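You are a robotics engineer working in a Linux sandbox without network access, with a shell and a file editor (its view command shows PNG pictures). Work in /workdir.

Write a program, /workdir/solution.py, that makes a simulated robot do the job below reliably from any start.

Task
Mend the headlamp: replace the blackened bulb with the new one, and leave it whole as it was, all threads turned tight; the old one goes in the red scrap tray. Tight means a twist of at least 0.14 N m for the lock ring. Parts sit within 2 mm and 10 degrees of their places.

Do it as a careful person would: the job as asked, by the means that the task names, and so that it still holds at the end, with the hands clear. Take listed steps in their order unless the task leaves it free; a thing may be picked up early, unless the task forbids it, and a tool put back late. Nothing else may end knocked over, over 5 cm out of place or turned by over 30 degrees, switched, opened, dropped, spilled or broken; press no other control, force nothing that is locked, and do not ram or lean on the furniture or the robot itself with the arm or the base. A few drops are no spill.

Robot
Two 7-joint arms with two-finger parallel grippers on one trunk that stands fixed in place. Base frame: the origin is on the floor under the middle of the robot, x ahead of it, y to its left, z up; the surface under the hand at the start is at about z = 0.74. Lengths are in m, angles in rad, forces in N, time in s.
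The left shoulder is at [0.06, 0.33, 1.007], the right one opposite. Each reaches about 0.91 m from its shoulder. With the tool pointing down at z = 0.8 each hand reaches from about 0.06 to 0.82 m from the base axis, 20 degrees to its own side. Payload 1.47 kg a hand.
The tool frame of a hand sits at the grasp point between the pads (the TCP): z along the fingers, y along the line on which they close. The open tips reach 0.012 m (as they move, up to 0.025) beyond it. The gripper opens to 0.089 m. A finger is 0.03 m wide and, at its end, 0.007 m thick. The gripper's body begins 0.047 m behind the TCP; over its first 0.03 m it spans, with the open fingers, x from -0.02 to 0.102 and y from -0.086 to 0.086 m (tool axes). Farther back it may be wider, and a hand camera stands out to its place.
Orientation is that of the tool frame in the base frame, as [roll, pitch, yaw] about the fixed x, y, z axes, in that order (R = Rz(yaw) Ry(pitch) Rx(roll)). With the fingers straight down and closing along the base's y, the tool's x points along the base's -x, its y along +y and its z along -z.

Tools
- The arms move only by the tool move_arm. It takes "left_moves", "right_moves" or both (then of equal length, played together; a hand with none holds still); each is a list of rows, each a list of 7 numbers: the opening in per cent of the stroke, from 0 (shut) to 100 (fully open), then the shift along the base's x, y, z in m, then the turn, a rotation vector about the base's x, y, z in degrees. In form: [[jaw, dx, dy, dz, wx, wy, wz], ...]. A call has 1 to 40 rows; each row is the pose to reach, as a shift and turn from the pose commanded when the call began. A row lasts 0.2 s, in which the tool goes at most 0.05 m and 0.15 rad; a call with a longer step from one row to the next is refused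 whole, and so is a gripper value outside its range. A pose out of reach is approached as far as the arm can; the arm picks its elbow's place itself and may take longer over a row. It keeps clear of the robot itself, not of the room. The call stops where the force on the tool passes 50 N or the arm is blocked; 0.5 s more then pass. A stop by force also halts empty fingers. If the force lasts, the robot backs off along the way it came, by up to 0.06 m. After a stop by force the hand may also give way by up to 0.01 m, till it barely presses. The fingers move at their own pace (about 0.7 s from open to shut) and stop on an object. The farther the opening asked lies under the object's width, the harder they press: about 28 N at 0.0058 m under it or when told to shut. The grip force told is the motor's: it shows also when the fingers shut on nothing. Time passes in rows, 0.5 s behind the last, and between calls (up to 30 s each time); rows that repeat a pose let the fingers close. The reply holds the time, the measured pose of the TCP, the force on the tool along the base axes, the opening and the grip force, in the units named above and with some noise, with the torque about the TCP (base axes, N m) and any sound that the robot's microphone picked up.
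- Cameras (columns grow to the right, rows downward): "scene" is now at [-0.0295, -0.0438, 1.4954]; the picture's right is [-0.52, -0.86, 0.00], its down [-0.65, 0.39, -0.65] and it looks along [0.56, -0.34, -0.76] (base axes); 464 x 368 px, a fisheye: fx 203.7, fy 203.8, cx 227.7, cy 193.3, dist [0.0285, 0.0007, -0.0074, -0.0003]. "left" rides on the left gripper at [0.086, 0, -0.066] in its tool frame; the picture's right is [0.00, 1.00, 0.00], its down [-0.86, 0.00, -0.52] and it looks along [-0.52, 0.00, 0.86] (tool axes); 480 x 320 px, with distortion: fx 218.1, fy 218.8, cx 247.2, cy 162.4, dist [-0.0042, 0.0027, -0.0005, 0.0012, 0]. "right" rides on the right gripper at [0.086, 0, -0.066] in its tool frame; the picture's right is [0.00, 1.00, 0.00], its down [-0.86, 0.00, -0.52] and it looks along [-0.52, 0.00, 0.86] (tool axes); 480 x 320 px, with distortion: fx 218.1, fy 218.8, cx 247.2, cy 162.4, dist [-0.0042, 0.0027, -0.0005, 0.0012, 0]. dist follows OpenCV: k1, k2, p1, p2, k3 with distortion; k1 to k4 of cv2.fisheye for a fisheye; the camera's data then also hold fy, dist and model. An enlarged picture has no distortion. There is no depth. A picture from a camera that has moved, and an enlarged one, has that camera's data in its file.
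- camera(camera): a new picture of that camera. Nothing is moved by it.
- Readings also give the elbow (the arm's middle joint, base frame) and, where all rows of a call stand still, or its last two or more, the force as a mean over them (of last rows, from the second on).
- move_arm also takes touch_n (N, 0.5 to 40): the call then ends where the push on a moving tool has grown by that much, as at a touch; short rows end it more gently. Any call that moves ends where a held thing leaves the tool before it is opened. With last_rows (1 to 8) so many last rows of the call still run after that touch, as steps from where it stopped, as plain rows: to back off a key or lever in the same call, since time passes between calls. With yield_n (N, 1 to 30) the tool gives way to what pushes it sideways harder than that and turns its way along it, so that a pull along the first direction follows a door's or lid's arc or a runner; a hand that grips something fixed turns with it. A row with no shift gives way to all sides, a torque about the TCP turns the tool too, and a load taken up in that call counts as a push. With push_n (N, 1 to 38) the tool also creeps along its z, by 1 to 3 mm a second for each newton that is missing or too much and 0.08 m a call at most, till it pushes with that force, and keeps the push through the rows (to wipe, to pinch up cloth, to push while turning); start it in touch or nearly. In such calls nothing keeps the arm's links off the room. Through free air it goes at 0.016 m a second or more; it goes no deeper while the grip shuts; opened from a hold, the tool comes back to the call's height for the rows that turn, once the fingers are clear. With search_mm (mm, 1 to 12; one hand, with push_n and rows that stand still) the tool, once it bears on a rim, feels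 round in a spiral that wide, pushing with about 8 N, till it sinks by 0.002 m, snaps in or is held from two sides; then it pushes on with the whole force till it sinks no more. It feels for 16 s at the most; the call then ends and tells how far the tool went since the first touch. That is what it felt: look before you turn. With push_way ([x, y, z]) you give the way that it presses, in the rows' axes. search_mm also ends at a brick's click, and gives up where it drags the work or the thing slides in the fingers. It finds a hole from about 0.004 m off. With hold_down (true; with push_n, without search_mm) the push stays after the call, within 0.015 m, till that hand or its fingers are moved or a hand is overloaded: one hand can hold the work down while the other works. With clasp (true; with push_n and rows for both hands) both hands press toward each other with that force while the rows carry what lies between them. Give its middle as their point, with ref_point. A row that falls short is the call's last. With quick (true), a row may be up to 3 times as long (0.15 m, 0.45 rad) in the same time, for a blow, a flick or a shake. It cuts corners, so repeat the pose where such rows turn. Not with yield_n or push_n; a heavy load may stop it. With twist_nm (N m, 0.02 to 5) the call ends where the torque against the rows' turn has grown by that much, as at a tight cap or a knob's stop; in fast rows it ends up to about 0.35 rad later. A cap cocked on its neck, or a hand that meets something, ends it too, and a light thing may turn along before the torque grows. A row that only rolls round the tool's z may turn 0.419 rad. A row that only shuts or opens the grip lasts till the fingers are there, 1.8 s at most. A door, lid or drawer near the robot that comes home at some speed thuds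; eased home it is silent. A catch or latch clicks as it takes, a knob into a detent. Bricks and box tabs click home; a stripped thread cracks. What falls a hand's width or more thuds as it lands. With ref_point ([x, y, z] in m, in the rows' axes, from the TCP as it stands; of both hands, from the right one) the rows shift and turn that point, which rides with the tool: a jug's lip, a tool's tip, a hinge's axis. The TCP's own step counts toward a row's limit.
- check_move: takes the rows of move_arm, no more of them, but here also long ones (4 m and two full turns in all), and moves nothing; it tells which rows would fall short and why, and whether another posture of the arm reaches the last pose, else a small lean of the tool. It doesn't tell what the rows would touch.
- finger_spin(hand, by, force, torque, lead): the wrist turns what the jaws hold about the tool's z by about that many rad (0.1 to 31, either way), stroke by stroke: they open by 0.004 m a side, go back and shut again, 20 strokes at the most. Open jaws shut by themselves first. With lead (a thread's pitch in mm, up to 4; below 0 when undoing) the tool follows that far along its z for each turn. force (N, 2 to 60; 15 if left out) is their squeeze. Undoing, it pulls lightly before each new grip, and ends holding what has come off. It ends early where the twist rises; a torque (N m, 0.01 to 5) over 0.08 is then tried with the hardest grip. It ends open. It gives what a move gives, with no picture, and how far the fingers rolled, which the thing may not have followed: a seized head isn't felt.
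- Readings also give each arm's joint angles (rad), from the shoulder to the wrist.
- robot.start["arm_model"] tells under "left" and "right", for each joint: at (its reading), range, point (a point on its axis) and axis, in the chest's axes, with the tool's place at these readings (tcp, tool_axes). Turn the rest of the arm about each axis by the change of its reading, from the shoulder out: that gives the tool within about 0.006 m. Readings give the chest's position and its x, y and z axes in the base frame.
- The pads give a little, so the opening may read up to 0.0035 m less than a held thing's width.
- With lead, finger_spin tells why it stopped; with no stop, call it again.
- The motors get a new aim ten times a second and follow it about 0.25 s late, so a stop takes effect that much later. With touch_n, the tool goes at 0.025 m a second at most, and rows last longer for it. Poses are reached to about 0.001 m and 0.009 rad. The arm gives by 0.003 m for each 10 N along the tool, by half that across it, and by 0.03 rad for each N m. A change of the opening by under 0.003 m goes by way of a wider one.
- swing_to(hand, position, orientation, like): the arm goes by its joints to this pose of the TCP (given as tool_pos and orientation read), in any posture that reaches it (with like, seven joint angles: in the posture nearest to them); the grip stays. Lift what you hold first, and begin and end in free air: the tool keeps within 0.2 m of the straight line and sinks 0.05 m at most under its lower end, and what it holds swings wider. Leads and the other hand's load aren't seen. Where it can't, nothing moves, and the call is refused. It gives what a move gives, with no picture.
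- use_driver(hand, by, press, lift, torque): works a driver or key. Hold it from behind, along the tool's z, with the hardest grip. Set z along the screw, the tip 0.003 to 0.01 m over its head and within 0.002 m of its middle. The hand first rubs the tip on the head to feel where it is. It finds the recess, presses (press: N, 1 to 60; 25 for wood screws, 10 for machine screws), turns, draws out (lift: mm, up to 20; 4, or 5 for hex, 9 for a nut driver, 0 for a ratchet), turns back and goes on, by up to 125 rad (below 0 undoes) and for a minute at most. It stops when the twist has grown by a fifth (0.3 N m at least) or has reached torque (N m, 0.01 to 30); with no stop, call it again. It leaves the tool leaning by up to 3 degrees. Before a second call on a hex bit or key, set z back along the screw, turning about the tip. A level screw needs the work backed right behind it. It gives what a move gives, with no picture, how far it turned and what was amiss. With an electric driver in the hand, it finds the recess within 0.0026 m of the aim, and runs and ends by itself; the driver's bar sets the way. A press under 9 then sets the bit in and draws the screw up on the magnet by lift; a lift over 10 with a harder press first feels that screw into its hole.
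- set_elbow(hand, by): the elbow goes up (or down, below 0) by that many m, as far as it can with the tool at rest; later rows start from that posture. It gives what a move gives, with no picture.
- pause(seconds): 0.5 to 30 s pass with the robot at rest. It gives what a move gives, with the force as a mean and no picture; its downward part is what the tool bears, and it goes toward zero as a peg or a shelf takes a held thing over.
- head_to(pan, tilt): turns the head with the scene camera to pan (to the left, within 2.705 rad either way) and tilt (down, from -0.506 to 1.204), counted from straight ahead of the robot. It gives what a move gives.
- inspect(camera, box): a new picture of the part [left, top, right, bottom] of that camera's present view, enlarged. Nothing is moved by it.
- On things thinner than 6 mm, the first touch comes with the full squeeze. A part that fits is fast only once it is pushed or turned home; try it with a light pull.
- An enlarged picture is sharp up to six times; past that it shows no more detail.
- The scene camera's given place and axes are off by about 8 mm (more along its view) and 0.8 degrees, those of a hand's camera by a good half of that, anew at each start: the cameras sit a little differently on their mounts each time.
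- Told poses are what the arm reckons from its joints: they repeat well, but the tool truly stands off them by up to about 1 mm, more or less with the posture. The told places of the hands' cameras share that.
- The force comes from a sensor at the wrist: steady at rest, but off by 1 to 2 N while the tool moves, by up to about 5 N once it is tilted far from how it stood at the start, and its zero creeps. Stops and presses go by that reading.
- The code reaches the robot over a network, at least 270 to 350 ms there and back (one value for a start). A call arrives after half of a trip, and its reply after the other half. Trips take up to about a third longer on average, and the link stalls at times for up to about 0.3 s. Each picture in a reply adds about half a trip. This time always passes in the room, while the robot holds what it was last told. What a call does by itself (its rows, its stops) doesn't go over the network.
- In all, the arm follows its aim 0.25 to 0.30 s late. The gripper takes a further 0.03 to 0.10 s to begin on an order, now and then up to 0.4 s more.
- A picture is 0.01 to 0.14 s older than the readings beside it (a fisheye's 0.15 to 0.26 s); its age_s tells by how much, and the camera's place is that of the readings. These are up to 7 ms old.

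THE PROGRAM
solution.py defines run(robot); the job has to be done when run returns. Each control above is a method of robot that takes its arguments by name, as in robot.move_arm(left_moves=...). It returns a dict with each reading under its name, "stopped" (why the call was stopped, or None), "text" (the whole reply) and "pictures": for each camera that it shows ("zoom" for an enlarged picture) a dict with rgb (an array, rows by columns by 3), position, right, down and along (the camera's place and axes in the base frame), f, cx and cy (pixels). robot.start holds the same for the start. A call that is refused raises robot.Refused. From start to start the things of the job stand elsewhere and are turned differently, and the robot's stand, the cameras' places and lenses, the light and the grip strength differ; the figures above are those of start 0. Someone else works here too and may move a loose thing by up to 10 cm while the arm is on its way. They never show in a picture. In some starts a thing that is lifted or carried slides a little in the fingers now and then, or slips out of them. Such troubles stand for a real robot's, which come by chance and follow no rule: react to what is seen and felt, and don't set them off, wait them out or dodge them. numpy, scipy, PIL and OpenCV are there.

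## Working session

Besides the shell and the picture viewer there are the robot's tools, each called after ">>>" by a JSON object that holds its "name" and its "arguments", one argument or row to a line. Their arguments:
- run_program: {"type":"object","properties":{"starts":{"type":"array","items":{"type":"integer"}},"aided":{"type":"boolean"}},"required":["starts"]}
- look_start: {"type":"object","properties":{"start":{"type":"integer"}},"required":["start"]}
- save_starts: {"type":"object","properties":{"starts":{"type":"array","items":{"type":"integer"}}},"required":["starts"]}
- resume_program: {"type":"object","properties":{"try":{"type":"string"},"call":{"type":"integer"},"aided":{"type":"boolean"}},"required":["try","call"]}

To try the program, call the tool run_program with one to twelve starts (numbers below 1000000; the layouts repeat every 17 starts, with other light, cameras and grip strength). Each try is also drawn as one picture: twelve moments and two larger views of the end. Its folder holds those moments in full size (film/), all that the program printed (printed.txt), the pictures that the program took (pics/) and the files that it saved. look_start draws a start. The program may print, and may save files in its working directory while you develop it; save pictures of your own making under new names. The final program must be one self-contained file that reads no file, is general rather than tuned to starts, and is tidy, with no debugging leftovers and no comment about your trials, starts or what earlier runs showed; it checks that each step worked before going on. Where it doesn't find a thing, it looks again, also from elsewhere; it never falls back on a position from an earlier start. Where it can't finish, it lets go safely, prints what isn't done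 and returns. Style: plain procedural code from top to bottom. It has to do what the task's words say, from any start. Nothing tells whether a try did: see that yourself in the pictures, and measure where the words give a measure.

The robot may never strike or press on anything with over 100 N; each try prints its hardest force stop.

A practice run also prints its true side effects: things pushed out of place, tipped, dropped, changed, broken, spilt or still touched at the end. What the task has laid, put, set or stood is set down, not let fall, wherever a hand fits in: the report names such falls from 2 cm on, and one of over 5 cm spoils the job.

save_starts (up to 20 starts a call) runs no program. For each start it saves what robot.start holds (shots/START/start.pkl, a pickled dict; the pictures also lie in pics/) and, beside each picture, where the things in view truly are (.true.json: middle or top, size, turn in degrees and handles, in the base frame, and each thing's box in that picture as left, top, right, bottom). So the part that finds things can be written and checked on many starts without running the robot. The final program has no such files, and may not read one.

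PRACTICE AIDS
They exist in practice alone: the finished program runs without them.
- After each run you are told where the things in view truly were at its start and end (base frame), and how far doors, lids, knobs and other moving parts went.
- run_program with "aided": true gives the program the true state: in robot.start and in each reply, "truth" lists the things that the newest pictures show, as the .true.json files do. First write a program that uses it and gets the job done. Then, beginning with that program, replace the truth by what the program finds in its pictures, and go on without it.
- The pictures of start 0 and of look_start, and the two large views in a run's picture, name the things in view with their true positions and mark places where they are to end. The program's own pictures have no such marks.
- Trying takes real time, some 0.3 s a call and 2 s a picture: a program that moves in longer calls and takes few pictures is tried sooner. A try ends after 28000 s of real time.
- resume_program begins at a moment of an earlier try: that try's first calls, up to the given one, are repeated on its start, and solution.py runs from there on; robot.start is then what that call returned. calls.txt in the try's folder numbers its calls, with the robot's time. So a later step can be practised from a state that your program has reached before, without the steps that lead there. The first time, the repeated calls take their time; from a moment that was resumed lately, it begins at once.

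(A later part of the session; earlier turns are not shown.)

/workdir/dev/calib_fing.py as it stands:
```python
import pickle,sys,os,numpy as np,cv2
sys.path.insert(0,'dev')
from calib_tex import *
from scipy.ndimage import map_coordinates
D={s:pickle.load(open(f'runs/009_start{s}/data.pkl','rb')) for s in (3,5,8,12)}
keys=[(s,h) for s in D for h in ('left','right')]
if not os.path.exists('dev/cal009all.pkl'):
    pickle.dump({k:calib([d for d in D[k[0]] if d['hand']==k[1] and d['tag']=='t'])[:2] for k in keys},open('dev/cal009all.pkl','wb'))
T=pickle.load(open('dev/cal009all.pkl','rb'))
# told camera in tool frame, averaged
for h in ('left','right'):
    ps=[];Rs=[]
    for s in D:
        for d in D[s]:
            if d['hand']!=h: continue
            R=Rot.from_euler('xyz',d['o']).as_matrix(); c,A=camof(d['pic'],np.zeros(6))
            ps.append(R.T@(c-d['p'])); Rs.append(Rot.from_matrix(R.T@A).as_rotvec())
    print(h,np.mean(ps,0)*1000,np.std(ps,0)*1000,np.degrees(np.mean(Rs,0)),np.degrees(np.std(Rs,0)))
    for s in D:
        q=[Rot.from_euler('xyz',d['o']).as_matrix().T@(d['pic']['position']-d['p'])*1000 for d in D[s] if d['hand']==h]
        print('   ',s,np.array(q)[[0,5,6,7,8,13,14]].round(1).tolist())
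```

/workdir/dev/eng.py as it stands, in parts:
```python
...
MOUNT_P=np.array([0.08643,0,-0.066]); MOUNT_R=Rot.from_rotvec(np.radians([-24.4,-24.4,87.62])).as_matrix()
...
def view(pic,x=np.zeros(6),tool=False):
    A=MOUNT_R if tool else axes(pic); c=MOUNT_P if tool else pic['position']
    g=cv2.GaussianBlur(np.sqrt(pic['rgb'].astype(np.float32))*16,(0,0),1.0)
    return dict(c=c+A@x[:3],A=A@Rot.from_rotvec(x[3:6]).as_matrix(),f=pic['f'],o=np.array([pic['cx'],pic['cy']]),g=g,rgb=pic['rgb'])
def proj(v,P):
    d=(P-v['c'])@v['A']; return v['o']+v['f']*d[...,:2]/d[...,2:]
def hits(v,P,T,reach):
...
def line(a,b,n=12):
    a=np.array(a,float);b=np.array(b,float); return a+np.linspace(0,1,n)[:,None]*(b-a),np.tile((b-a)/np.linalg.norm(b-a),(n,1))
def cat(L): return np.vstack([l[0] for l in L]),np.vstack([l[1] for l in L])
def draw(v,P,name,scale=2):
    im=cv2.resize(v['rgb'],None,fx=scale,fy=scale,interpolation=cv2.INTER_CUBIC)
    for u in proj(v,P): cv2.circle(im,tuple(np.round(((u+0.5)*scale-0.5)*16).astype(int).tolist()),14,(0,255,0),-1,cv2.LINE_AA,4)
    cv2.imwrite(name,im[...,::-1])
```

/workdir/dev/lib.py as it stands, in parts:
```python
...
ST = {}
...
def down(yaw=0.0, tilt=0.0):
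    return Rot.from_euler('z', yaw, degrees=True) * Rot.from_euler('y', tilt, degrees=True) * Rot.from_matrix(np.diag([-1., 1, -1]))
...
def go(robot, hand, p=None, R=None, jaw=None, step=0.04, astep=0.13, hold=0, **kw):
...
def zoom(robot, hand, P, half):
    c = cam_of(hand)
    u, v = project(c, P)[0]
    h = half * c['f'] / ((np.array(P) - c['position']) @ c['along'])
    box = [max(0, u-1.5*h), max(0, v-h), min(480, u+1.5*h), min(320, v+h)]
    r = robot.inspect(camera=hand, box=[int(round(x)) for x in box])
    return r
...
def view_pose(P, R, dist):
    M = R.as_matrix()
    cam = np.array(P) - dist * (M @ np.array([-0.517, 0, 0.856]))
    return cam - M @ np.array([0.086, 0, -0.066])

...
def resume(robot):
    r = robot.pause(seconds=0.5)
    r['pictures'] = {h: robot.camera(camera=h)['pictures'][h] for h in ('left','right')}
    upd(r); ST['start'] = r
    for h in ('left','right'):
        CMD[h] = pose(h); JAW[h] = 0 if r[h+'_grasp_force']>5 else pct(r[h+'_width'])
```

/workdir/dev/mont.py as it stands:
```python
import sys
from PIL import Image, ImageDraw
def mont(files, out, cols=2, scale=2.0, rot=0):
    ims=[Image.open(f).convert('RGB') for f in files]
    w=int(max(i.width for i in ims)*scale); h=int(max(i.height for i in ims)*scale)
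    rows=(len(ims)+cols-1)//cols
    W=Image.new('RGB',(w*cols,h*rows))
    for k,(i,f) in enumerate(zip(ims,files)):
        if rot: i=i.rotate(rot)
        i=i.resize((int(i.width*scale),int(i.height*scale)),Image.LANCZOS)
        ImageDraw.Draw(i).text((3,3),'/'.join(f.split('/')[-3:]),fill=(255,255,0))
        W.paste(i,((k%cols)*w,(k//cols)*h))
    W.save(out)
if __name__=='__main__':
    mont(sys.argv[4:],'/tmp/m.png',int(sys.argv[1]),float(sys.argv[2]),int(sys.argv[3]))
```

View /tmp/m.png

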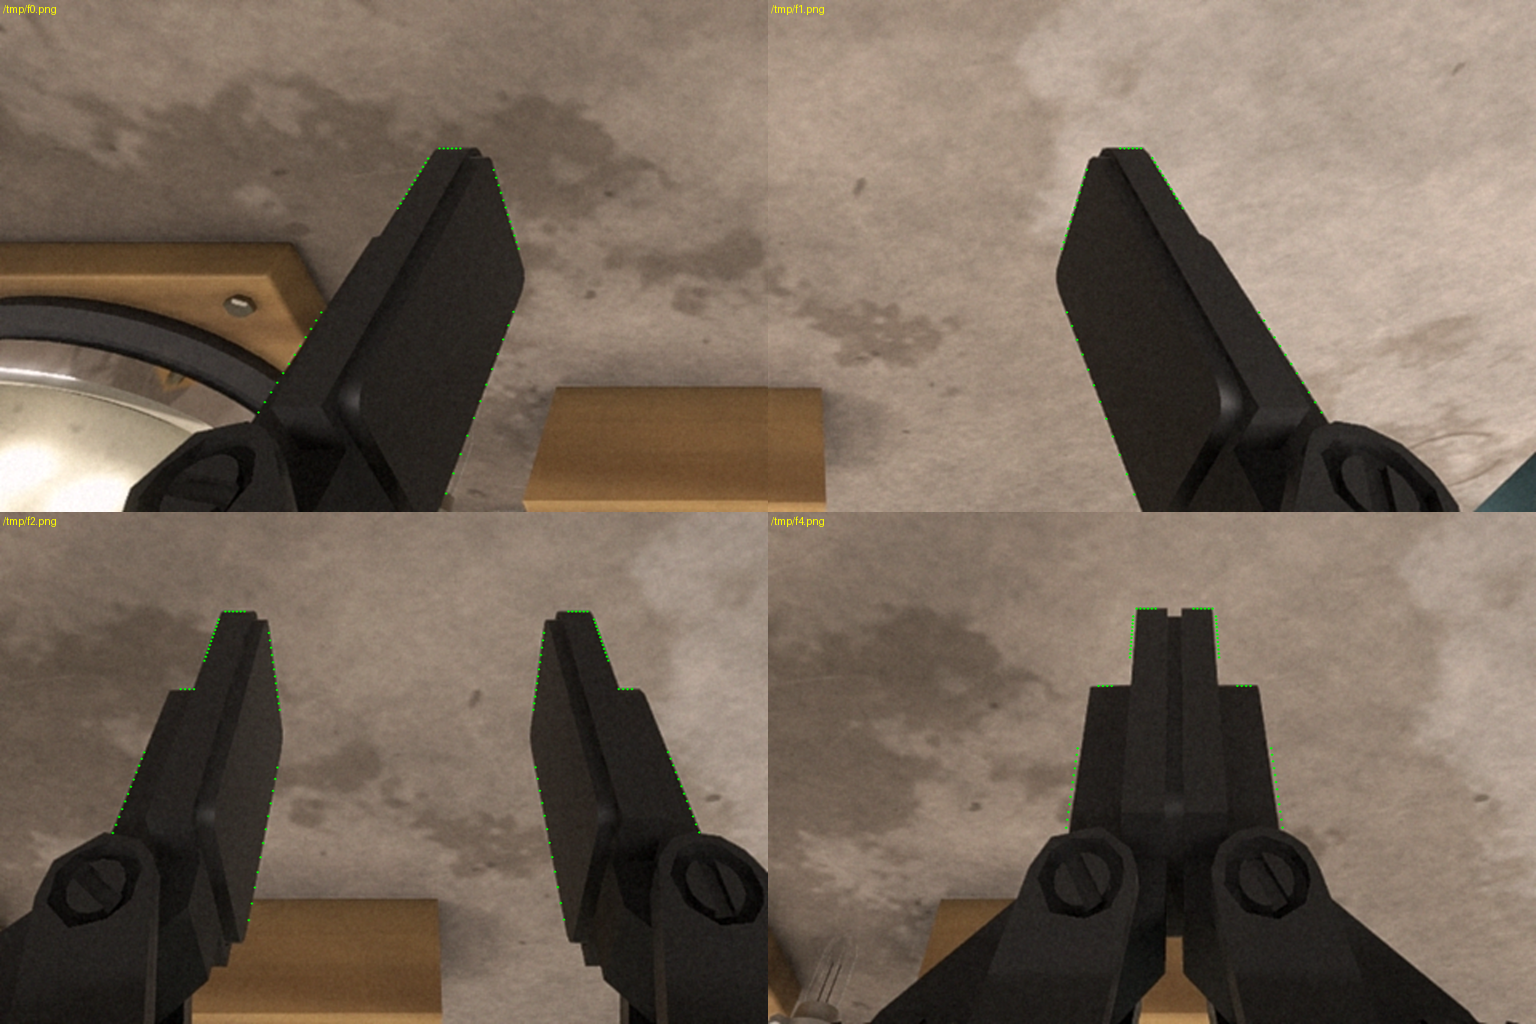

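```bash
cd /workdir; cat > dev/calib_fing3.py <<'EOF'
exec(open('dev/calib_fing.py').read().split('# told camera')[0])
from eng import *
def seg(h,zt,k):
    L=[]
    if k<1: L+=[[[-9,h,zt],[9,h,zt]],[[-15,h,zt-7],[-15,h,zt-32]]]
    L+=[[[15,h+6.4,zt-3],[15,h+6.4,zt-12]],[[15,h+3,zt-0.5],[15,h+5.5,zt-0.5]],[[8,h+13.3,zt-15],[8,h+13.3,zt-32]]]
    if k>0: L+=[[[8,h+8.5,zt-10.5],[8,h+11.5,zt-10.5]]]
    return np.array(L)/1000
S0=[seg(44.4,10.5,0),seg(0,22.3,1)]
n0=len(S0[0]); m0=np.concatenate(S0).ravel()
def model(m,k):
    S=m.reshape(-1,2,3); S=S[:n0] if k==0 else S[n0:]
    return cat([line(a*[1,s,1],b*[1,s,1],12) for a,b in S for s in (1,-1)])
V={k:[[d for d in D[k[0]] if d['hand']==k[1] and d['tag']=='f'][j] for j in (0,1,4)] for k in keys}
K=[0,0,1]
X0=np.array([T[k][0] for k in keys]); X=X0.copy(); m=m0.copy()
for it,reach in enumerate((10,6,4,3)):
    Hs=[]
    for a,k in enumerate(keys):
        for j,d in enumerate(V[k]):
            v=view(d['pic'],X[a],True); Hs.append((a,j,d,*hits(v,*model(m,K[j]),reach)))
    def res(y):
        mm=y[:len(m)]; XX=y[len(m):].reshape(-1,6); out=[]; MM=[model(mm,0)[0],model(mm,1)[0]]
        for a,j,d,q,n,ok,b in Hs:
            v=dict(c=MOUNT_P+MOUNT_R@XX[a,:3],A=MOUNT_R@Rot.from_rotvec(XX[a,3:]).as_matrix(),f=d['pic']['f'],o=np.array([d['pic']['cx'],d['pic']['cy']]))
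            out.append(((proj(v,MM[K[j]])-q)*n).sum(1)[ok&(b>6)])
        out.append(((XX-X0).mean(0)*[1000,1000,1000,200,200,200]).ravel()*30)
        out.append((mm-m0)*500)
        return np.concatenate(out)
    s=least_squares(res,np.r_[m,X.ravel()],loss='soft_l1',f_scale=0.5,x_scale=0.001,max_nfev=15)
    m=s.x[:len(m)]; X=s.x[len(m):].reshape(-1,6)
    print(reach,np.median(abs(s.fun)))
print((m.reshape(-1,6)*1000).round(2))
def solo(k,js):
    x=np.zeros(6)
    for reach in (30,16,8,4,3):
        Hs=[(V[k][j],model(m,K[j])[0],*hits(view(V[k][j]['pic'],x,True),*model(m,K[j]),reach)) for j in js]
        def res(y):
            out=[y*[100,100,100,60,60,60]]
            for d,P,q,n,ok,b in Hs:
                v=dict(c=MOUNT_P+MOUNT_R@y[:3],A=MOUNT_R@Rot.from_rotvec(y[3:]).as_matrix(),f=d['pic']['f'],o=np.array([d['pic']['cx'],d['pic']['cy']]))
                out.append(((proj(v,P)-q)*n).sum(1)[ok&(b>6)])
            return np.concatenate(out)
        x=least_squares(res,x,loss='cauchy',f_scale=reach/6,x_scale=0.001).x
    return x
def at(x,x0,z):
    P=np.array([0,0,z]); d=(P-MOUNT_P-MOUNT_R@x0[:3])@(MOUNT_R@Rot.from_rotvec(x0[3:]).as_matrix())
    return (MOUNT_P+MOUNT_R@x[:3]+MOUNT_R@Rot.from_rotvec(x[3:]).as_matrix()@d-P)*1000
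SP=pickle.load(open('dev/cal009.pkl','rb'))
for a,k in enumerate(keys):
    print(k,'tex  ',X0[a,:3]*1000,np.degrees(X0[a,3:]))
    for nm,x in (('both',solo(k,(0,1,2))),('open',solo(k,(0,1)))):
        print('     ',nm,x[:3]*1000,np.degrees(x[3:]),'err@.06',at(x,SP[k],0.06),'err@.13',at(x,SP[k],0.13))
pickle.dump((m,X),open('dev/fing.pkl','wb'))
EOF
time python3 dev/calib_fing3.py
```

```text
10 0.08873164048040724
6 0.07810089554177507
4 0.0771386181119535
3 0.07723773829700667
[[ -8.97  43.85   9.83   9.02  44.11  10.34]
 [-13.61  44.1    3.47 -14.68  44.54 -21.49]
 [ 16.21  51.23   7.48  15.92  51.45  -1.52]
 [ 15.58  47.4   10.29  15.56  49.9   10.31]
 [  8.02  58.28  -4.51   8.05  58.37 -21.5 ]
 [ 15.55   6.04  19.27  15.02   6.09  10.3 ]
 [ 15.77   3.01  22.08  15.76   5.51  22.1 ]
 [  7.23  13.1    7.31   6.63  13.24  -9.68]
 [  6.74   8.66  14.1    7.01  11.65  13.75]]
(3, 'left') tex   [0.368 1.101 0.207] [0.071 0.073 0.109]
      both [0.118 0.887 0.241] [ 0.019  0.131 -0.054] err@.06 [ 0.069 -0.057  0.96 ] err@.13 [ 0.005 -0.104  0.96 ]
      open [-0.107  0.934  0.226] [ 0.056  0.22  -0.1  ] err@.06 [ 0.117 -0.04   0.977] err@.13 [ 0.097 -0.022  0.977]
(3, 'right') tex   [-1.249 -2.245 -2.059] [-0.089  0.166  0.376]
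      both [-2.209 -2.357 -2.612] [-0.097  0.452  0.003] err@.06 [ 0.293 -0.06  -0.751] err@.13 [ 0.374 -0.065 -0.751]
      open [-2.055 -2.268 -2.66 ] [-0.042  0.39   0.029] err@.06 [ 0.36  -0.078 -0.751] err@.13 [ 0.509 -0.131 -0.751]
(5, 'left') tex   [ 1.212  1.226 -7.887] [-0.253  0.447 -0.154]
      both [ 1.816  0.815 -7.766] [-0.356  0.193 -0.039] err@.06 [ 0.148 -0.132  0.678] err@.13 [-0.029 -0.341  0.677]
      open [ 1.597  0.855 -7.808] [-0.348  0.284 -0.059] err@.06 [ 0.153 -0.093  0.636] err@.13 [-0.014 -0.22   0.636]
(5, 'right') tex   [-1.223  3.442 -4.488] [-0.172 -0.233  0.193]
      both [-2.152  3.4   -3.79 ] [-0.229  0.073 -0.357] err@.06 [-0.32  -0.094  1.373] err@.13 [-0.481 -0.126  1.373]
      open [-2.091  3.278 -3.775] [-0.306  0.048 -0.347] err@.06 [-0.402 -0.102  1.334] err@.13 [-0.658 -0.153  1.334]
(8, 'left') tex   [ 3.074 -0.797  0.   ] [-0.397 -0.265 -0.178]
      both [ 2.635 -0.717 -0.312] [-0.318 -0.187 -0.528] err@.06 [ 0.308 -0.148  0.768] err@.13 [ 0.381 -0.286  0.767]
      open [ 2.416 -0.646 -0.344] [-0.272 -0.098 -0.566] err@.06 [ 0.363 -0.126  0.776] err@.13 [ 0.493 -0.196  0.776]
(8, 'right') tex   [ 0.443 -4.63  -2.602] [ 0.216 -0.261  0.31 ]
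      both [-0.433 -4.135 -2.298] [ 0.357  0.027 -0.271] err@.06 [0.028 0.054 0.365] err@.13 [ 0.081 -0.032  0.365]
      open [-0.561 -4.139 -2.278] [ 0.354  0.079 -0.287] err@.06 [0.016 0.071 0.379] err@.13 [0.065 0.03  0.379]
(12, 'left') tex   [ 4.044 -2.899 -4.996] [-0.38   0.122 -0.803]
      both [ 5.238 -2.816 -5.176] [-0.383 -0.311 -0.56 ] err@.06 [ 0.212 -0.021  1.418] err@.13 [ 0.161 -0.319  1.417]
      open [ 5.084 -2.736 -5.216] [-0.332 -0.253 -0.589] err@.06 [ 0.276 -0.009  1.427] err@.13 [ 0.288 -0.264  1.427]
(12, 'right') tex   [  1.947  -3.869 -10.418] [-0.687  0.023 -0.226]
      both [  2.198  -3.721 -10.538] [-0.68  -0.081 -0.302] err@.06 [-0.101 -0.031 -0.294] err@.13 [-0.102 -0.22  -0.295]
      open [  2.281  -3.79  -10.505] [-0.713 -0.107 -0.276] err@.06 [-0.135 -0.027 -0.286] err@.13 [-0.176 -0.228 -0.286]
real	0m3.486s
user	0m5.785s
sys	0m0.052s
```

```bash
cd /workdir; tail -1 runs/008_start14/calls.txt; cat > dev/e1.py <<'EOF'
import pickle
DATA=[]
def keep(r,hand,tag):
    DATA.append(dict(tag=tag,hand=hand,pic=r['pictures']['zoom'],p=ST['r'][hand+'_tool_pos'],o=ST['r'][hand+'_orientation'],w=ST['r'][hand+'_width'],truth=r.get('truth')))
def views(robot,H,tag,b,half,poses,dist=0.2):
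    b=np.array(b)
    for yaw,tilt in poses:
        R = down(yaw,tilt)
        r = go(robot,H,view_pose(b,R,dist),R,hold=3,jaw=100)
        keep(zoom(robot,H,b,half),H,tag)
def run(robot):
    resume(robot)
    go(robot,'right',[0.55,-0.1,0.98]); go(robot,'right',[0.45,-0.3,0.98],down(0),hold=2)
    go(robot,'left',[0.4,0.35,0.98],down(0),hold=2,jaw=100)
    for H in ('left','right'):
        for box in ([0,160,240,320],[240,160,480,320]): keep(robot.inspect(camera=H,box=box),H,'f')
    views(robot,'right','boot',[0.49,-0.18,0.766],0.045,[(0,0),(0,-30),(-90,0),(-180,0),(0,25)])
    views(robot,'right','ring',[0.49,-0.08,0.747],0.035,[(0,0),(0,25),(-90,0),(-180,0),(0,-25)])
    go(robot,'right',[0.55,-0.1,1.0],down(0))
    views(robot,'right','lamp',[0.66,-0.05,0.79],0.125,[(0,0),(0,-25),(-40,-25),(30,-25)],0.32)
    go(robot,'right',[0.55,-0.1,1.0],down(0))
    views(robot,'right','tray',[0.66,-0.32,0.755],0.08,[(0,0),(-90,0),(0,-25)],0.25)
    go(robot,'right',[0.35,-0.35,1.05],down(0))
    views(robot,'left','bulb',[0.509,0.168,0.778],0.042,[(0,0),(0,31),(90,0),(180,0),(270,0),(300,-30),(180,-30),(90,-30),(0,-30)])
    go(robot,'left',[0.5,0.2,0.95],down(0))
    views(robot,'left','block',[0.7,0.2,0.775],0.06,[(0,0),(90,0),(0,-20),(0,15)],0.21)
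    pickle.dump(DATA,open('data.pkl','wb'))
EOF
cat dev/lib.py dev/e1.py > solution.py
```

```text
98 209.3 s inspect
```

>>> {"name": "resume_program", "arguments": {
  "try": "runs/008_start14",
  "call": 98,
  "aided": true
}}

```text
start 14: the program ran to its end; ended at 354 s after 74 calls; force stops 0; side effects: none; picture: runs/010_start14/film.png
truly, at the start (base frame, m): new bulb middle [0.509, 0.168, 0.775], turned 125.0 degrees; rubber boot middle [0.66, -0.05, 0.859], turned -90.0 degrees; scrap top [0.66, -0.32, 0.744], turned -90.0 degrees; yellow marked input gear middle [0.34, 0.09, 0.748], turned -102.0 degrees; red scrap tray middle [0.66, -0.32, 0.755], turned -90.0 degrees
truly, at the end (base frame, m): new bulb middle [0.509, 0.168, 0.775], turned 125.0 degrees; lock ring middle [0.49, -0.08, 0.747], turned 86.0 degrees; rubber boot middle [0.49, -0.18, 0.766], turned -90.0 degrees; blackened bulb middle [0.656, -0.32, 0.779], turned -90.0 degrees; scrap top [0.66, -0.32, 0.744], turned -90.0 degrees; bulb block middle [0.7, 0.2, 0.765], turned -90.0 degrees; leaflet middle [0.871, -0.14, 0.873], turned -93.0 degrees; yellow marked input gear middle [0.34, 0.09, 0.748], turned -102.0 degrees; red scrap tray middle [0.66, -0.32, 0.755], turned -90.0 degrees
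```

```bash
cd /workdir; cat >> dev/eng.py <<'EOF'
FING=np.array([[-8.97,43.85,9.83,9.02,44.11,10.34],[-13.61,44.1,3.47,-14.68,44.54,-21.49],[16.21,51.23,7.48,15.92,51.45,-1.52],[15.58,47.4,10.29,15.56,49.9,10.31],[8.02,58.28,-4.51,8.05,58.37,-21.5]]).reshape(-1,2,3)/1000
def fingercal(pics):
    P,T=cat([line(a*[1,s,1],b*[1,s,1],12) for a,b in FING for s in (1,-1)])
    x=np.zeros(6)
    for reach in (30,16,8,4,3):
        Hs=[(p,*hits(view(p,x,True),P,T,reach)) for p in pics]
        def res(y):
            out=[y*[100,100,100,60,60,60]]
            for p,q,n,ok,b in Hs:
                v=dict(c=MOUNT_P+MOUNT_R@y[:3],A=MOUNT_R@Rot.from_rotvec(y[3:]).as_matrix(),f=p['f'],o=np.array([p['cx'],p['cy']]))
                out.append(((proj(v,P)-q)*n).sum(1)[ok&(b>6)])
            return np.concatenate(out)
        x=least_squares(res,x,loss='cauchy',f_scale=reach/6,x_scale=0.001).x
    return x
def Rz(deg): return Rot.from_euler('z',deg,degrees=True).as_matrix()
def inside(M,P,e=0.15):
    r=np.hypot(P[...,0],P[...,1]); z=P[...,2]; out=np.zeros(r.shape,bool)
    pr=M['profile']
    for (r0,z0),(r1,z1) in zip(pr[:-1],pr[1:]):
        if z0!=z1: out^=((z0>z)!=(z1>z))&(r+e*np.sign(z1-z0)<r0+(z-z0)*(r1-r0)/(z1-z0))
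    for ang,lo,hi in M.get('boxes',[]):
        Q=P@Rz(ang); out|=((Q>np.array(lo)+e)&(Q<np.array(hi)-e)).all(-1)
    return out
def edges(M,C,n=48):
    L=[]; pr=M['profile']; a=(np.arange(n)+0.5)*2*np.pi/n
    for k in M['rings']:
        r,z=pr[k]; L.append((np.c_[r*np.cos(a),r*np.sin(a),np.full(n,z)],np.c_[-np.sin(a),np.cos(a),np.zeros(n)]))
    for k in M['sides']:
        (r0,z0),(r1,z1)=pr[k],pr[k+1]
        d=np.arccos(np.clip((r0+(r1-r0)/(z1-z0)*(C[2]-z0))/max(np.hypot(C[0],C[1]),1e-6),-1,1))
        for s in (1,-1):
            t=np.arctan2(C[1],C[0])+s*d; A=np.array([r0*np.cos(t),r0*np.sin(t),z0]); B=np.array([r1*np.cos(t),r1*np.sin(t),z1])
            L.append(line(A+(B-A)*0.08,B+(A-B)*0.08,10))
    for ang,lo,hi in M.get('boxes',[]):
        for ax in range(3):
            o=[i for i in range(3) if i!=ax]
            if hi[ax]-lo[ax]<2: continue
            for u in (lo,hi):
                for w in (lo,hi):
                    A=np.zeros(3);A[o[0]]=u[o[0]];A[o[1]]=w[o[1]];B=A.copy();A[ax]=lo[ax];B[ax]=hi[ax]
                    L.append(line(Rz(ang)@(A+(B-A)*0.2),Rz(ang)@(B+(A-B)*0.2),M.get('nb',4)))
    return cat(L)
STEPS=np.r_[0.3,0.6,np.arange(1,20,0.8),np.arange(20,70,2)]
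def visible(M,P,C):
    d=C-P; d/=np.linalg.norm(d,axis=1,keepdims=True)
    return ~inside(M,P[:,None]+STEPS[None,:,None]*d[:,None]).any(1)
def fitdims(make,m0,names,V,pos,R,free=(1,1,1,1,1,1),reaches=(14,10,6,4,3,3),out='/tmp/f',pw=1.0):
    m=np.array(m0,float); O=np.zeros((len(V),3)); free=np.array(free)
    for reach in reaches:
        Hs=[]
        for v,o in zip(V,O):
            C=(v['c']-pos-o)@R*1000; M=make(m); P,T=edges(M,C); vis=visible(M,P,C)
            q,n,ok,b=hits(v,pos+o+P@R.T/1000,T@R.T,reach); Hs.append((C,q,n,ok&vis,vis))
        def res(y):
            M=make(y[:len(m)]); x=y[len(m):len(m)+6]*free; OO=y[len(m)+6:].reshape(-1,3)/1000
            R2=R@Rot.from_rotvec(x[3:]/100).as_matrix(); r=[]
            for v,o,(C,q,n,ok,_) in zip(V,OO,Hs):
                P=edges(M,C)[0]; r.append(((proj(v,pos+x[:3]/1000+o+P@R2.T/1000)-q)*n).sum(1)[ok])
            return np.concatenate(r+[OO.ravel()*1000*3,(y[:len(m)]-m0)*pw,y[len(m):len(m)+6]*0.1])
        s=least_squares(res,np.r_[m,np.zeros(6),O.ravel()*1000],loss='cauchy',f_scale=max(0.7,reach/5),max_nfev=8)
        m=s.x[:len(m)]; x=s.x[len(m):len(m)+6]*free; O=s.x[len(m)+6:].reshape(-1,3)/1000
        pos=pos+x[:3]/1000; R=R@Rot.from_rotvec(x[3:]/100).as_matrix()
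    print(dict(zip(names,m.round(2).tolist())),'med',np.median(abs(s.fun)).round(2)); print('pos',pos*1000,Rot.from_matrix(R).as_euler('xyz',degrees=True),'offs',abs(O).max(0)*1000)
    for i,(v,o,H) in enumerate(zip(V,O,Hs)): draw(v,(pos+o+edges(make(m),H[0])[0]@R.T/1000)[H[4]],f'{out}{i}.png')
    return m,pos,R
EOF
cat > dev/dims1.py <<'EOF'
import pickle,sys,json,glob; sys.path.insert(0,'dev')
from eng import *
from PIL import Image
D=pickle.load(open('runs/010_start14/data.pkl','rb'))
CAL={h:fingercal([d['pic'] for d in D if d['hand']==h and d['tag']=='f']) for h in ('left','right')}
def vs(tag): return [view(d['pic'],CAL[d['hand']]) for d in D if d['tag']==tag]
def load(f,h='right'):
    p=json.load(open(f[:-4]+'.json')); p={k:np.array(v) if isinstance(v,list) else v for k,v in p.items()}; p['rgb']=np.array(Image.open(f).convert('RGB')); return view(p,CAL[h])
EOF
cat > /tmp/t.py <<'EOF'
exec(open('dev/dims1.py').read())
print({h:(x[:3]*1000,np.degrees(x[3:])) for h,x in CAL.items()})
names='rb hb ch rf tf rc0 rc1 zc rt w0 w1 ang tt bt bw br br2 bo'.split()
m0=[9,17,0.8,14,4,10,9.5,12,21,4,3,110,4,25,3.7,5.5,5.5,0]
def make(m):
    rb,hb,ch,rf,tf,rc0,rc1,zc,rt,w0,w1,ang,tt,bt,bw,br,br2,bo=m
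    return dict(profile=[(0,-zc),(rc1,-zc),(rc0,-tf),(rf,-tf),(rf,0),(rb,0),(rb,hb-ch),(rb-ch,hb),(0,hb)],rings=[1,3,4,5,6,7],sides=[1,3,5],
      boxes=[(0,(13,-w0,-tt),(rt,w0,0)),(ang,(13,-w1,-tt),(rt,w1,0)),(-ang,(13,-w1,-tt),(rt,w1,0)),
             (180,(br2-0.4,-bw,hb),(br2+0.4,bw,bt)),(90,(br-0.4,-bw+bo,hb),(br+0.4,bw+bo,bt)),(-90,(br-0.4,-bw-bo,hb),(br+0.4,bw-bo,bt))])
fitdims(make,m0,names,vs('bulb'),np.array([0.509-0.003*np.cos(0.61),0.168-0.003*np.sin(0.61),0.786]),Rz(35))
EOF
time python3 /tmp/t.py; python3 dev/mont.py 3 0.65 180 /tmp/f[0-8].png
```

```text
{'left': (array([ 0.739, -6.1  , -2.05 ]), array([-3.821, -0.657,  2.602])), 'right': (array([-0.356,  0.428, -1.041]), array([ 0.15 ,  0.025, -0.23 ]))}Traceback (most recent call last):
  File "/tmp/t.py", line 10, in <module>
    fitdims(make,m0,names,vs('bulb'),np.array([0.509-0.003*np.cos(0.61),0.168-0.003*np.sin(0.61),0.786]),Rz(35))
    ~~~~~~~^^^^^^^^^^^^^^^^^^^^^^^^^^^^^^^^^^^^^^^^^^^^^^^^^^^^^^^^^^^^^^^^^^^^^^^^^^^^^^^^^^^^^^^^^^^^^^^^^^^^^
  File "/workdir/dev/eng.py", line 97, in fitdims
    s=least_squares(res,np.r_[m,np.zeros(6),O.ravel()*1000],loss='cauchy',f_scale=max(0.7,reach/5),max_nfev=8)
    return func(*args, **kwargs)
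    result = trf(vector_fun.fun, vector_fun.jac, x0, f0, J0, lb, ub, ftol, xtol,
                 gtol, max_nfev, x_scale, loss_function, tr_solver,
                 tr_options.copy(), verbose, callback=callback_wrapped)
    return trf_no_bounds(
        fun, jac, x0, f0, J0, ftol, xtol, gtol, max_nfev, x_scale,
        loss_function, tr_solver, tr_options, verbose, callback=callback)
    f_new = fun(x_new)
    self._update_fun()
    ~~~~~~~~~~~~~~~~^^
    self.f = self.fun_wrapped(xp_copy(self.x))
             ~~~~~~~~~~~~~~~~^^^^^^^^^^^^^^^^^
    return np.atleast_1d(self.fun(x))
                         ~~~~~~~~^^^
    return self.f(x, *self.args, **self.kwargs)
           ~~~~~~^^^^^^^^^^^^^^^^^^^^^^^^^^^^^^
  File "/workdir/dev/eng.py", line 95, in res
    P=edges(M,C)[0]; r.append(((proj(v,pos+x[:3]/1000+o+P@R2.T/1000)-q)*n).sum(1)[ok])
                                ~~~~~~~~~~~~~~~~~~~~~~~~~~~~~~~~~~~~^~
ValueError: operands could not be broadcast together with shapes (540,2) (588,2) 

real	0m2.332s
user	0m2.365s
sys	0m0.128s
```

View /tmp/m.png

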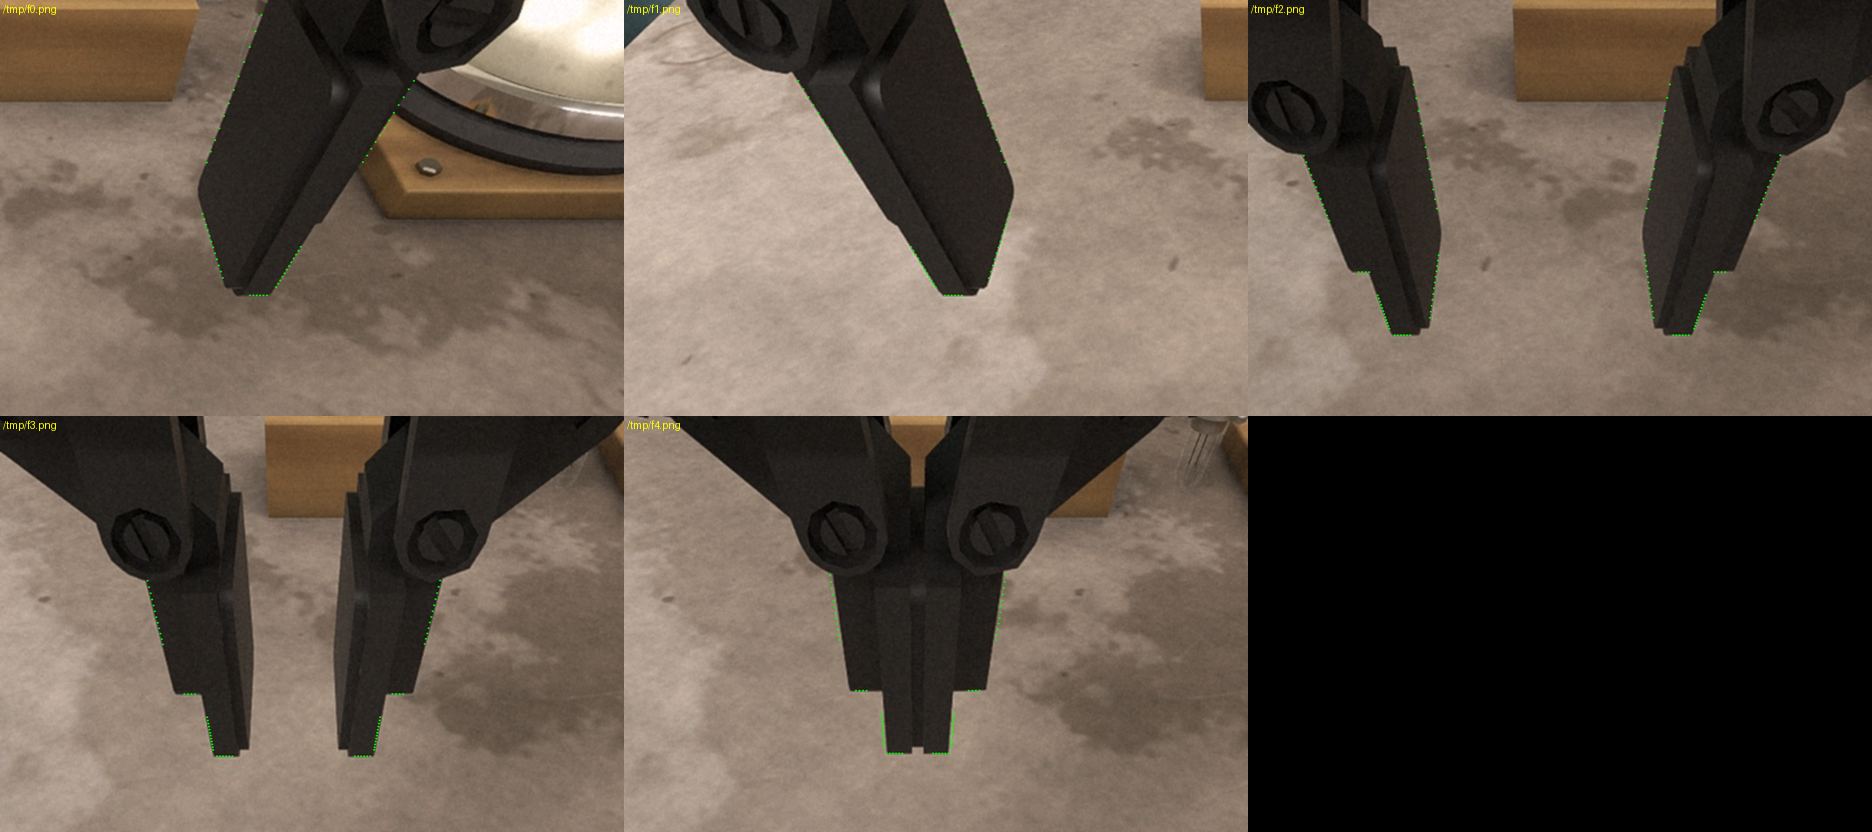

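```bash
cd /workdir; cat >> dev/eng.py <<'EOF'
def grads(v,sig):
    if sig not in v:
        g=cv2.GaussianBlur(v['g'],(0,0),sig) if sig else v['g']
        gx=cv2.Sobel(g,-1,1,0)/8; gy=cv2.Sobel(g,-1,0,1)/8; k=(1+sig*sig)*2*np.pi
        v[sig]=np.dstack([(gx*gx).mean(2),(gx*gy).mean(2),(gy*gy).mean(2)])*k
    return v[sig]
def strength(v,P,T,sig,full=12):
    uv=proj(v,P); t=proj(v,P+1e-4*T)-uv; t/=np.linalg.norm(t,axis=-1,keepdims=True)+1e-12
    J=cv2.remap(grads(v,sig),uv.reshape(-1,uv.shape[-2],2).astype(np.float32),None,cv2.INTER_LINEAR).reshape(*uv.shape[:-1],3)
    a=J[...,0]*t[...,1]**2-2*J[...,1]*t[...,0]*t[...,1]+J[...,2]*t[...,0]**2
    return np.tanh((np.sqrt(np.maximum(a,0))-np.sqrt(np.maximum(J[...,0]+J[...,2]-a,0)))/full)
def grid(*ax): return np.stack(np.meshgrid(*ax,indexing='ij'),-1).reshape(-1,len(ax))
def fingercal(pics):
    P,T=cat([line(a*[1,s,1],b*[1,s,1],12) for a,b in FING for s in (1,-1)])
    G=grid(*[np.arange(-14,14.1,1.4)/1000]*3)
    sc=sum(strength(view(p,tool=True),P[None]-(G@MOUNT_R.T)[:,None],T,3,60).sum(1) for p in pics)
    x=np.r_[G[sc.argmax()],0,0,0]
    for reach in (8,5,3,3):
        Hs=[(p,*hits(view(p,x,True),P,T,reach)) for p in pics]
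        def res(y):
            out=[y*[100,100,100,100,100,100]]
            for p,q,n,ok,b in Hs:
                v=dict(c=MOUNT_P+MOUNT_R@y[:3],A=MOUNT_R@Rot.from_rotvec(y[3:]).as_matrix(),f=p['f'],o=np.array([p['cx'],p['cy']]))
                out.append(((proj(v,P)-q)*n).sum(1)[ok&(b>6)])
            return np.concatenate(out)
        s=least_squares(res,x,loss='cauchy',f_scale=reach/6,x_scale=0.001); x=s.x
    print('cal',x[:3]*1000,np.degrees(x[3:]),(abs(s.fun)<0.7).sum(),np.median(abs(s.fun)))
    return x
EOF
sed -i 's/if hi\[ax\]-lo\[ax\]<2: continue/if hi[ax]-lo[ax]<0.9: continue/' dev/eng.py
time python3 /tmp/t.py && python3 dev/mont.py 3 0.65 180 /tmp/f[0-8].png
```

```text
cal [-4.359  2.076 -8.737] [-0.134 -0.001 -0.214] 125 0.08116684208859039
cal [-0.352  0.389 -1.021] [ 0.128  0.022 -0.232] 126 0.1352821518050595
{'left': (array([-4.359,  2.076, -8.737]), array([-0.134, -0.001, -0.214])), 'right': (array([-0.352,  0.389, -1.021]), array([ 0.128,  0.022, -0.232]))}Traceback (most recent call last):
  File "/tmp/t.py", line 10, in <module>
    fitdims(make,m0,names,vs('bulb'),np.array([0.509-0.003*np.cos(0.61),0.168-0.003*np.sin(0.61),0.786]),Rz(35))
    ~~~~~~~^^^^^^^^^^^^^^^^^^^^^^^^^^^^^^^^^^^^^^^^^^^^^^^^^^^^^^^^^^^^^^^^^^^^^^^^^^^^^^^^^^^^^^^^^^^^^^^^^^^^^
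  File "/workdir/dev/eng.py", line 97, in fitdims
    s=least_squares(res,np.r_[m,np.zeros(6),O.ravel()*1000],loss='cauchy',f_scale=max(0.7,reach/5),max_nfev=8)
    return func(*args, **kwargs)
    result = trf(vector_fun.fun, vector_fun.jac, x0, f0, J0, lb, ub, ftol, xtol,
                 gtol, max_nfev, x_scale, loss_function, tr_solver,
                 tr_options.copy(), verbose, callback=callback_wrapped)
    return trf_no_bounds(
        fun, jac, x0, f0, J0, ftol, xtol, gtol, max_nfev, x_scale,
        loss_function, tr_solver, tr_options, verbose, callback=callback)
    f_new = fun(x_new)
    self._update_fun()
    ~~~~~~~~~~~~~~~~^^
    self.f = self.fun_wrapped(xp_copy(self.x))
             ~~~~~~~~~~~~~~~~^^^^^^^^^^^^^^^^^
    return np.atleast_1d(self.fun(x))
                         ~~~~~~~~^^^
    return self.f(x, *self.args, **self.kwargs)
           ~~~~~~^^^^^^^^^^^^^^^^^^^^^^^^^^^^^^
  File "/workdir/dev/eng.py", line 95, in res
    P=edges(M,C)[0]; r.append(((proj(v,pos+x[:3]/1000+o+P@R2.T/1000)-q)*n).sum(1)[ok])
                                ~~~~~~~~~~~~~~~~~~~~~~~~~~~~~~~~~~~~^~
ValueError: operands could not be broadcast together with shapes (540,2) (588,2) 

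real	0m2.732s
user	0m2.793s
sys	0m0.251s
```

View /tmp/m.png

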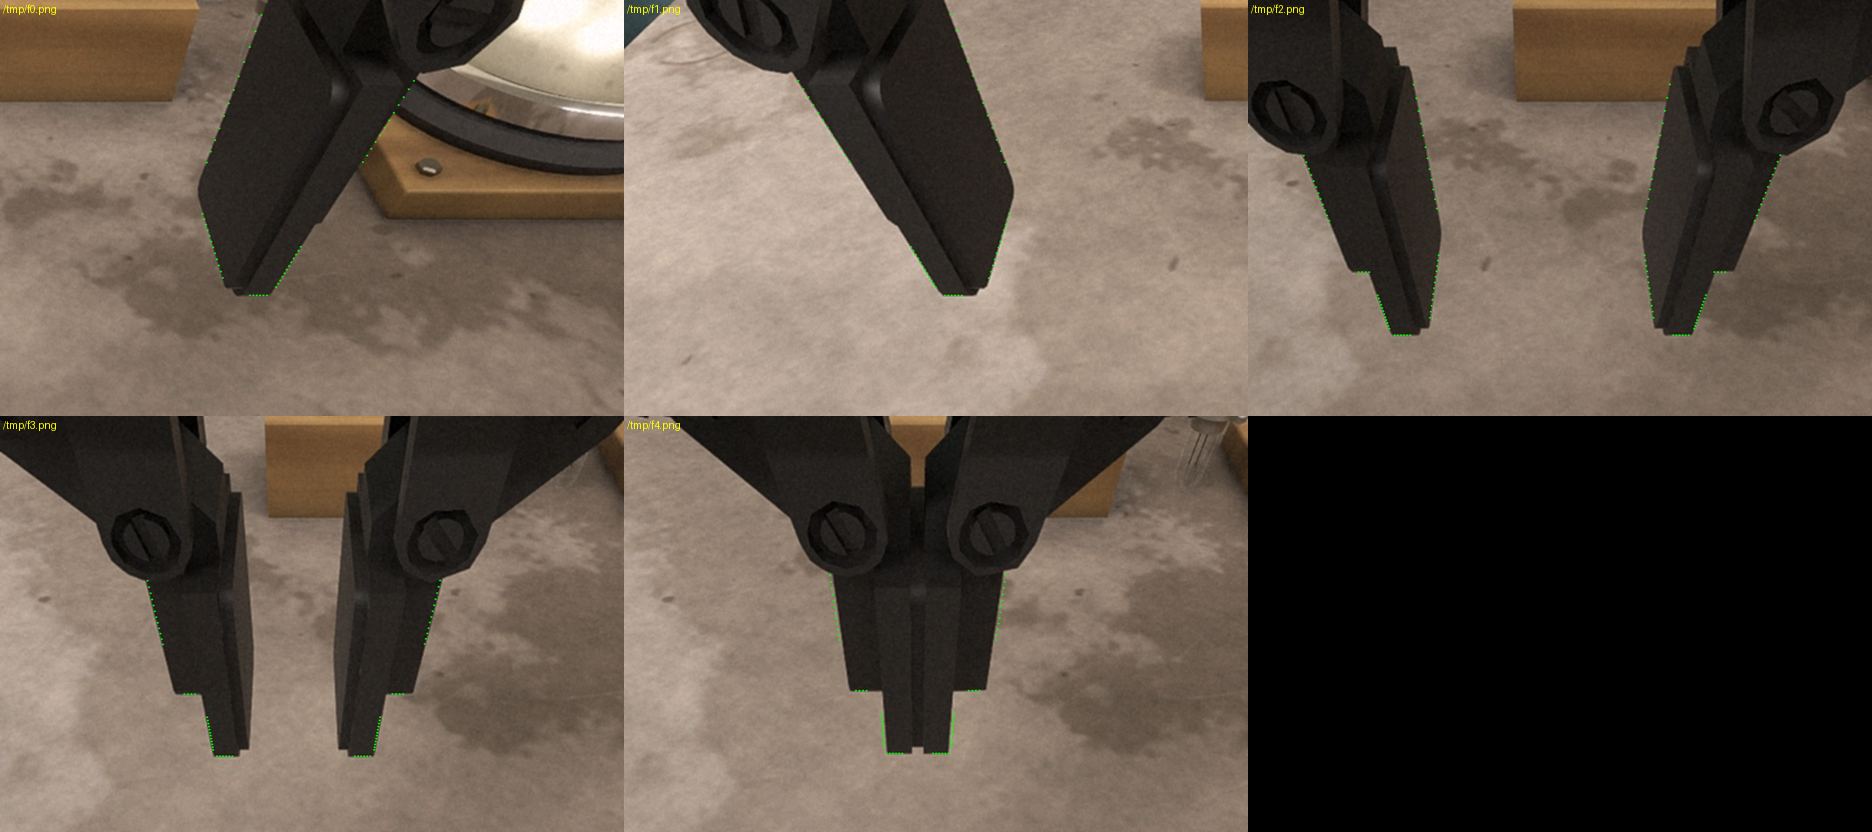

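```bash
cd /workdir; sed -i 's/if hi\[ax\]-lo\[ax\]<0.9: continue/if abs(hi[ax]-lo[ax]-0.8)<1e-9: continue/' dev/eng.py; sed -i 's/reaches=(14,10,6,4,3,3)/reaches=(8,6,5,4,3,3)/' dev/eng.py
time python3 /tmp/t.py && python3 dev/mont.py 3 0.55 180 /tmp/f[0-8].png
```

```text
cal [-4.359  2.076 -8.737] [-0.134 -0.001 -0.214] 125 0.08116684208859039
cal [-0.352  0.389 -1.021] [ 0.128  0.022 -0.232] 126 0.1352821518050595
{'left': (array([-4.359,  2.076, -8.737]), array([-0.134, -0.001, -0.214])), 'right': (array([-0.352,  0.389, -1.021]), array([ 0.128,  0.022, -0.232]))}
{'rb': 8.95, 'hb': 17.74, 'ch': 1.01, 'rf': 14.77, 'tf': 3.26, 'rc0': 10.92, 'rc1': 9.45, 'zc': 12.34, 'rt': 20.49, 'w0': 4.02, 'w1': 3.01, 'ang': 112.06, 'tt': 3.25, 'bt': 24.71, 'bw': 3.53, 'br': 5.6, 'br2': 5.59, 'bo': 0.02} med 0.21
pos [506.59  166.462 785.056] [ 0.087 -0.073 34.852] offs [0.274 0.581 0.378]
real	0m43.436s
user	0m45.352s
sys	0m0.336s
```

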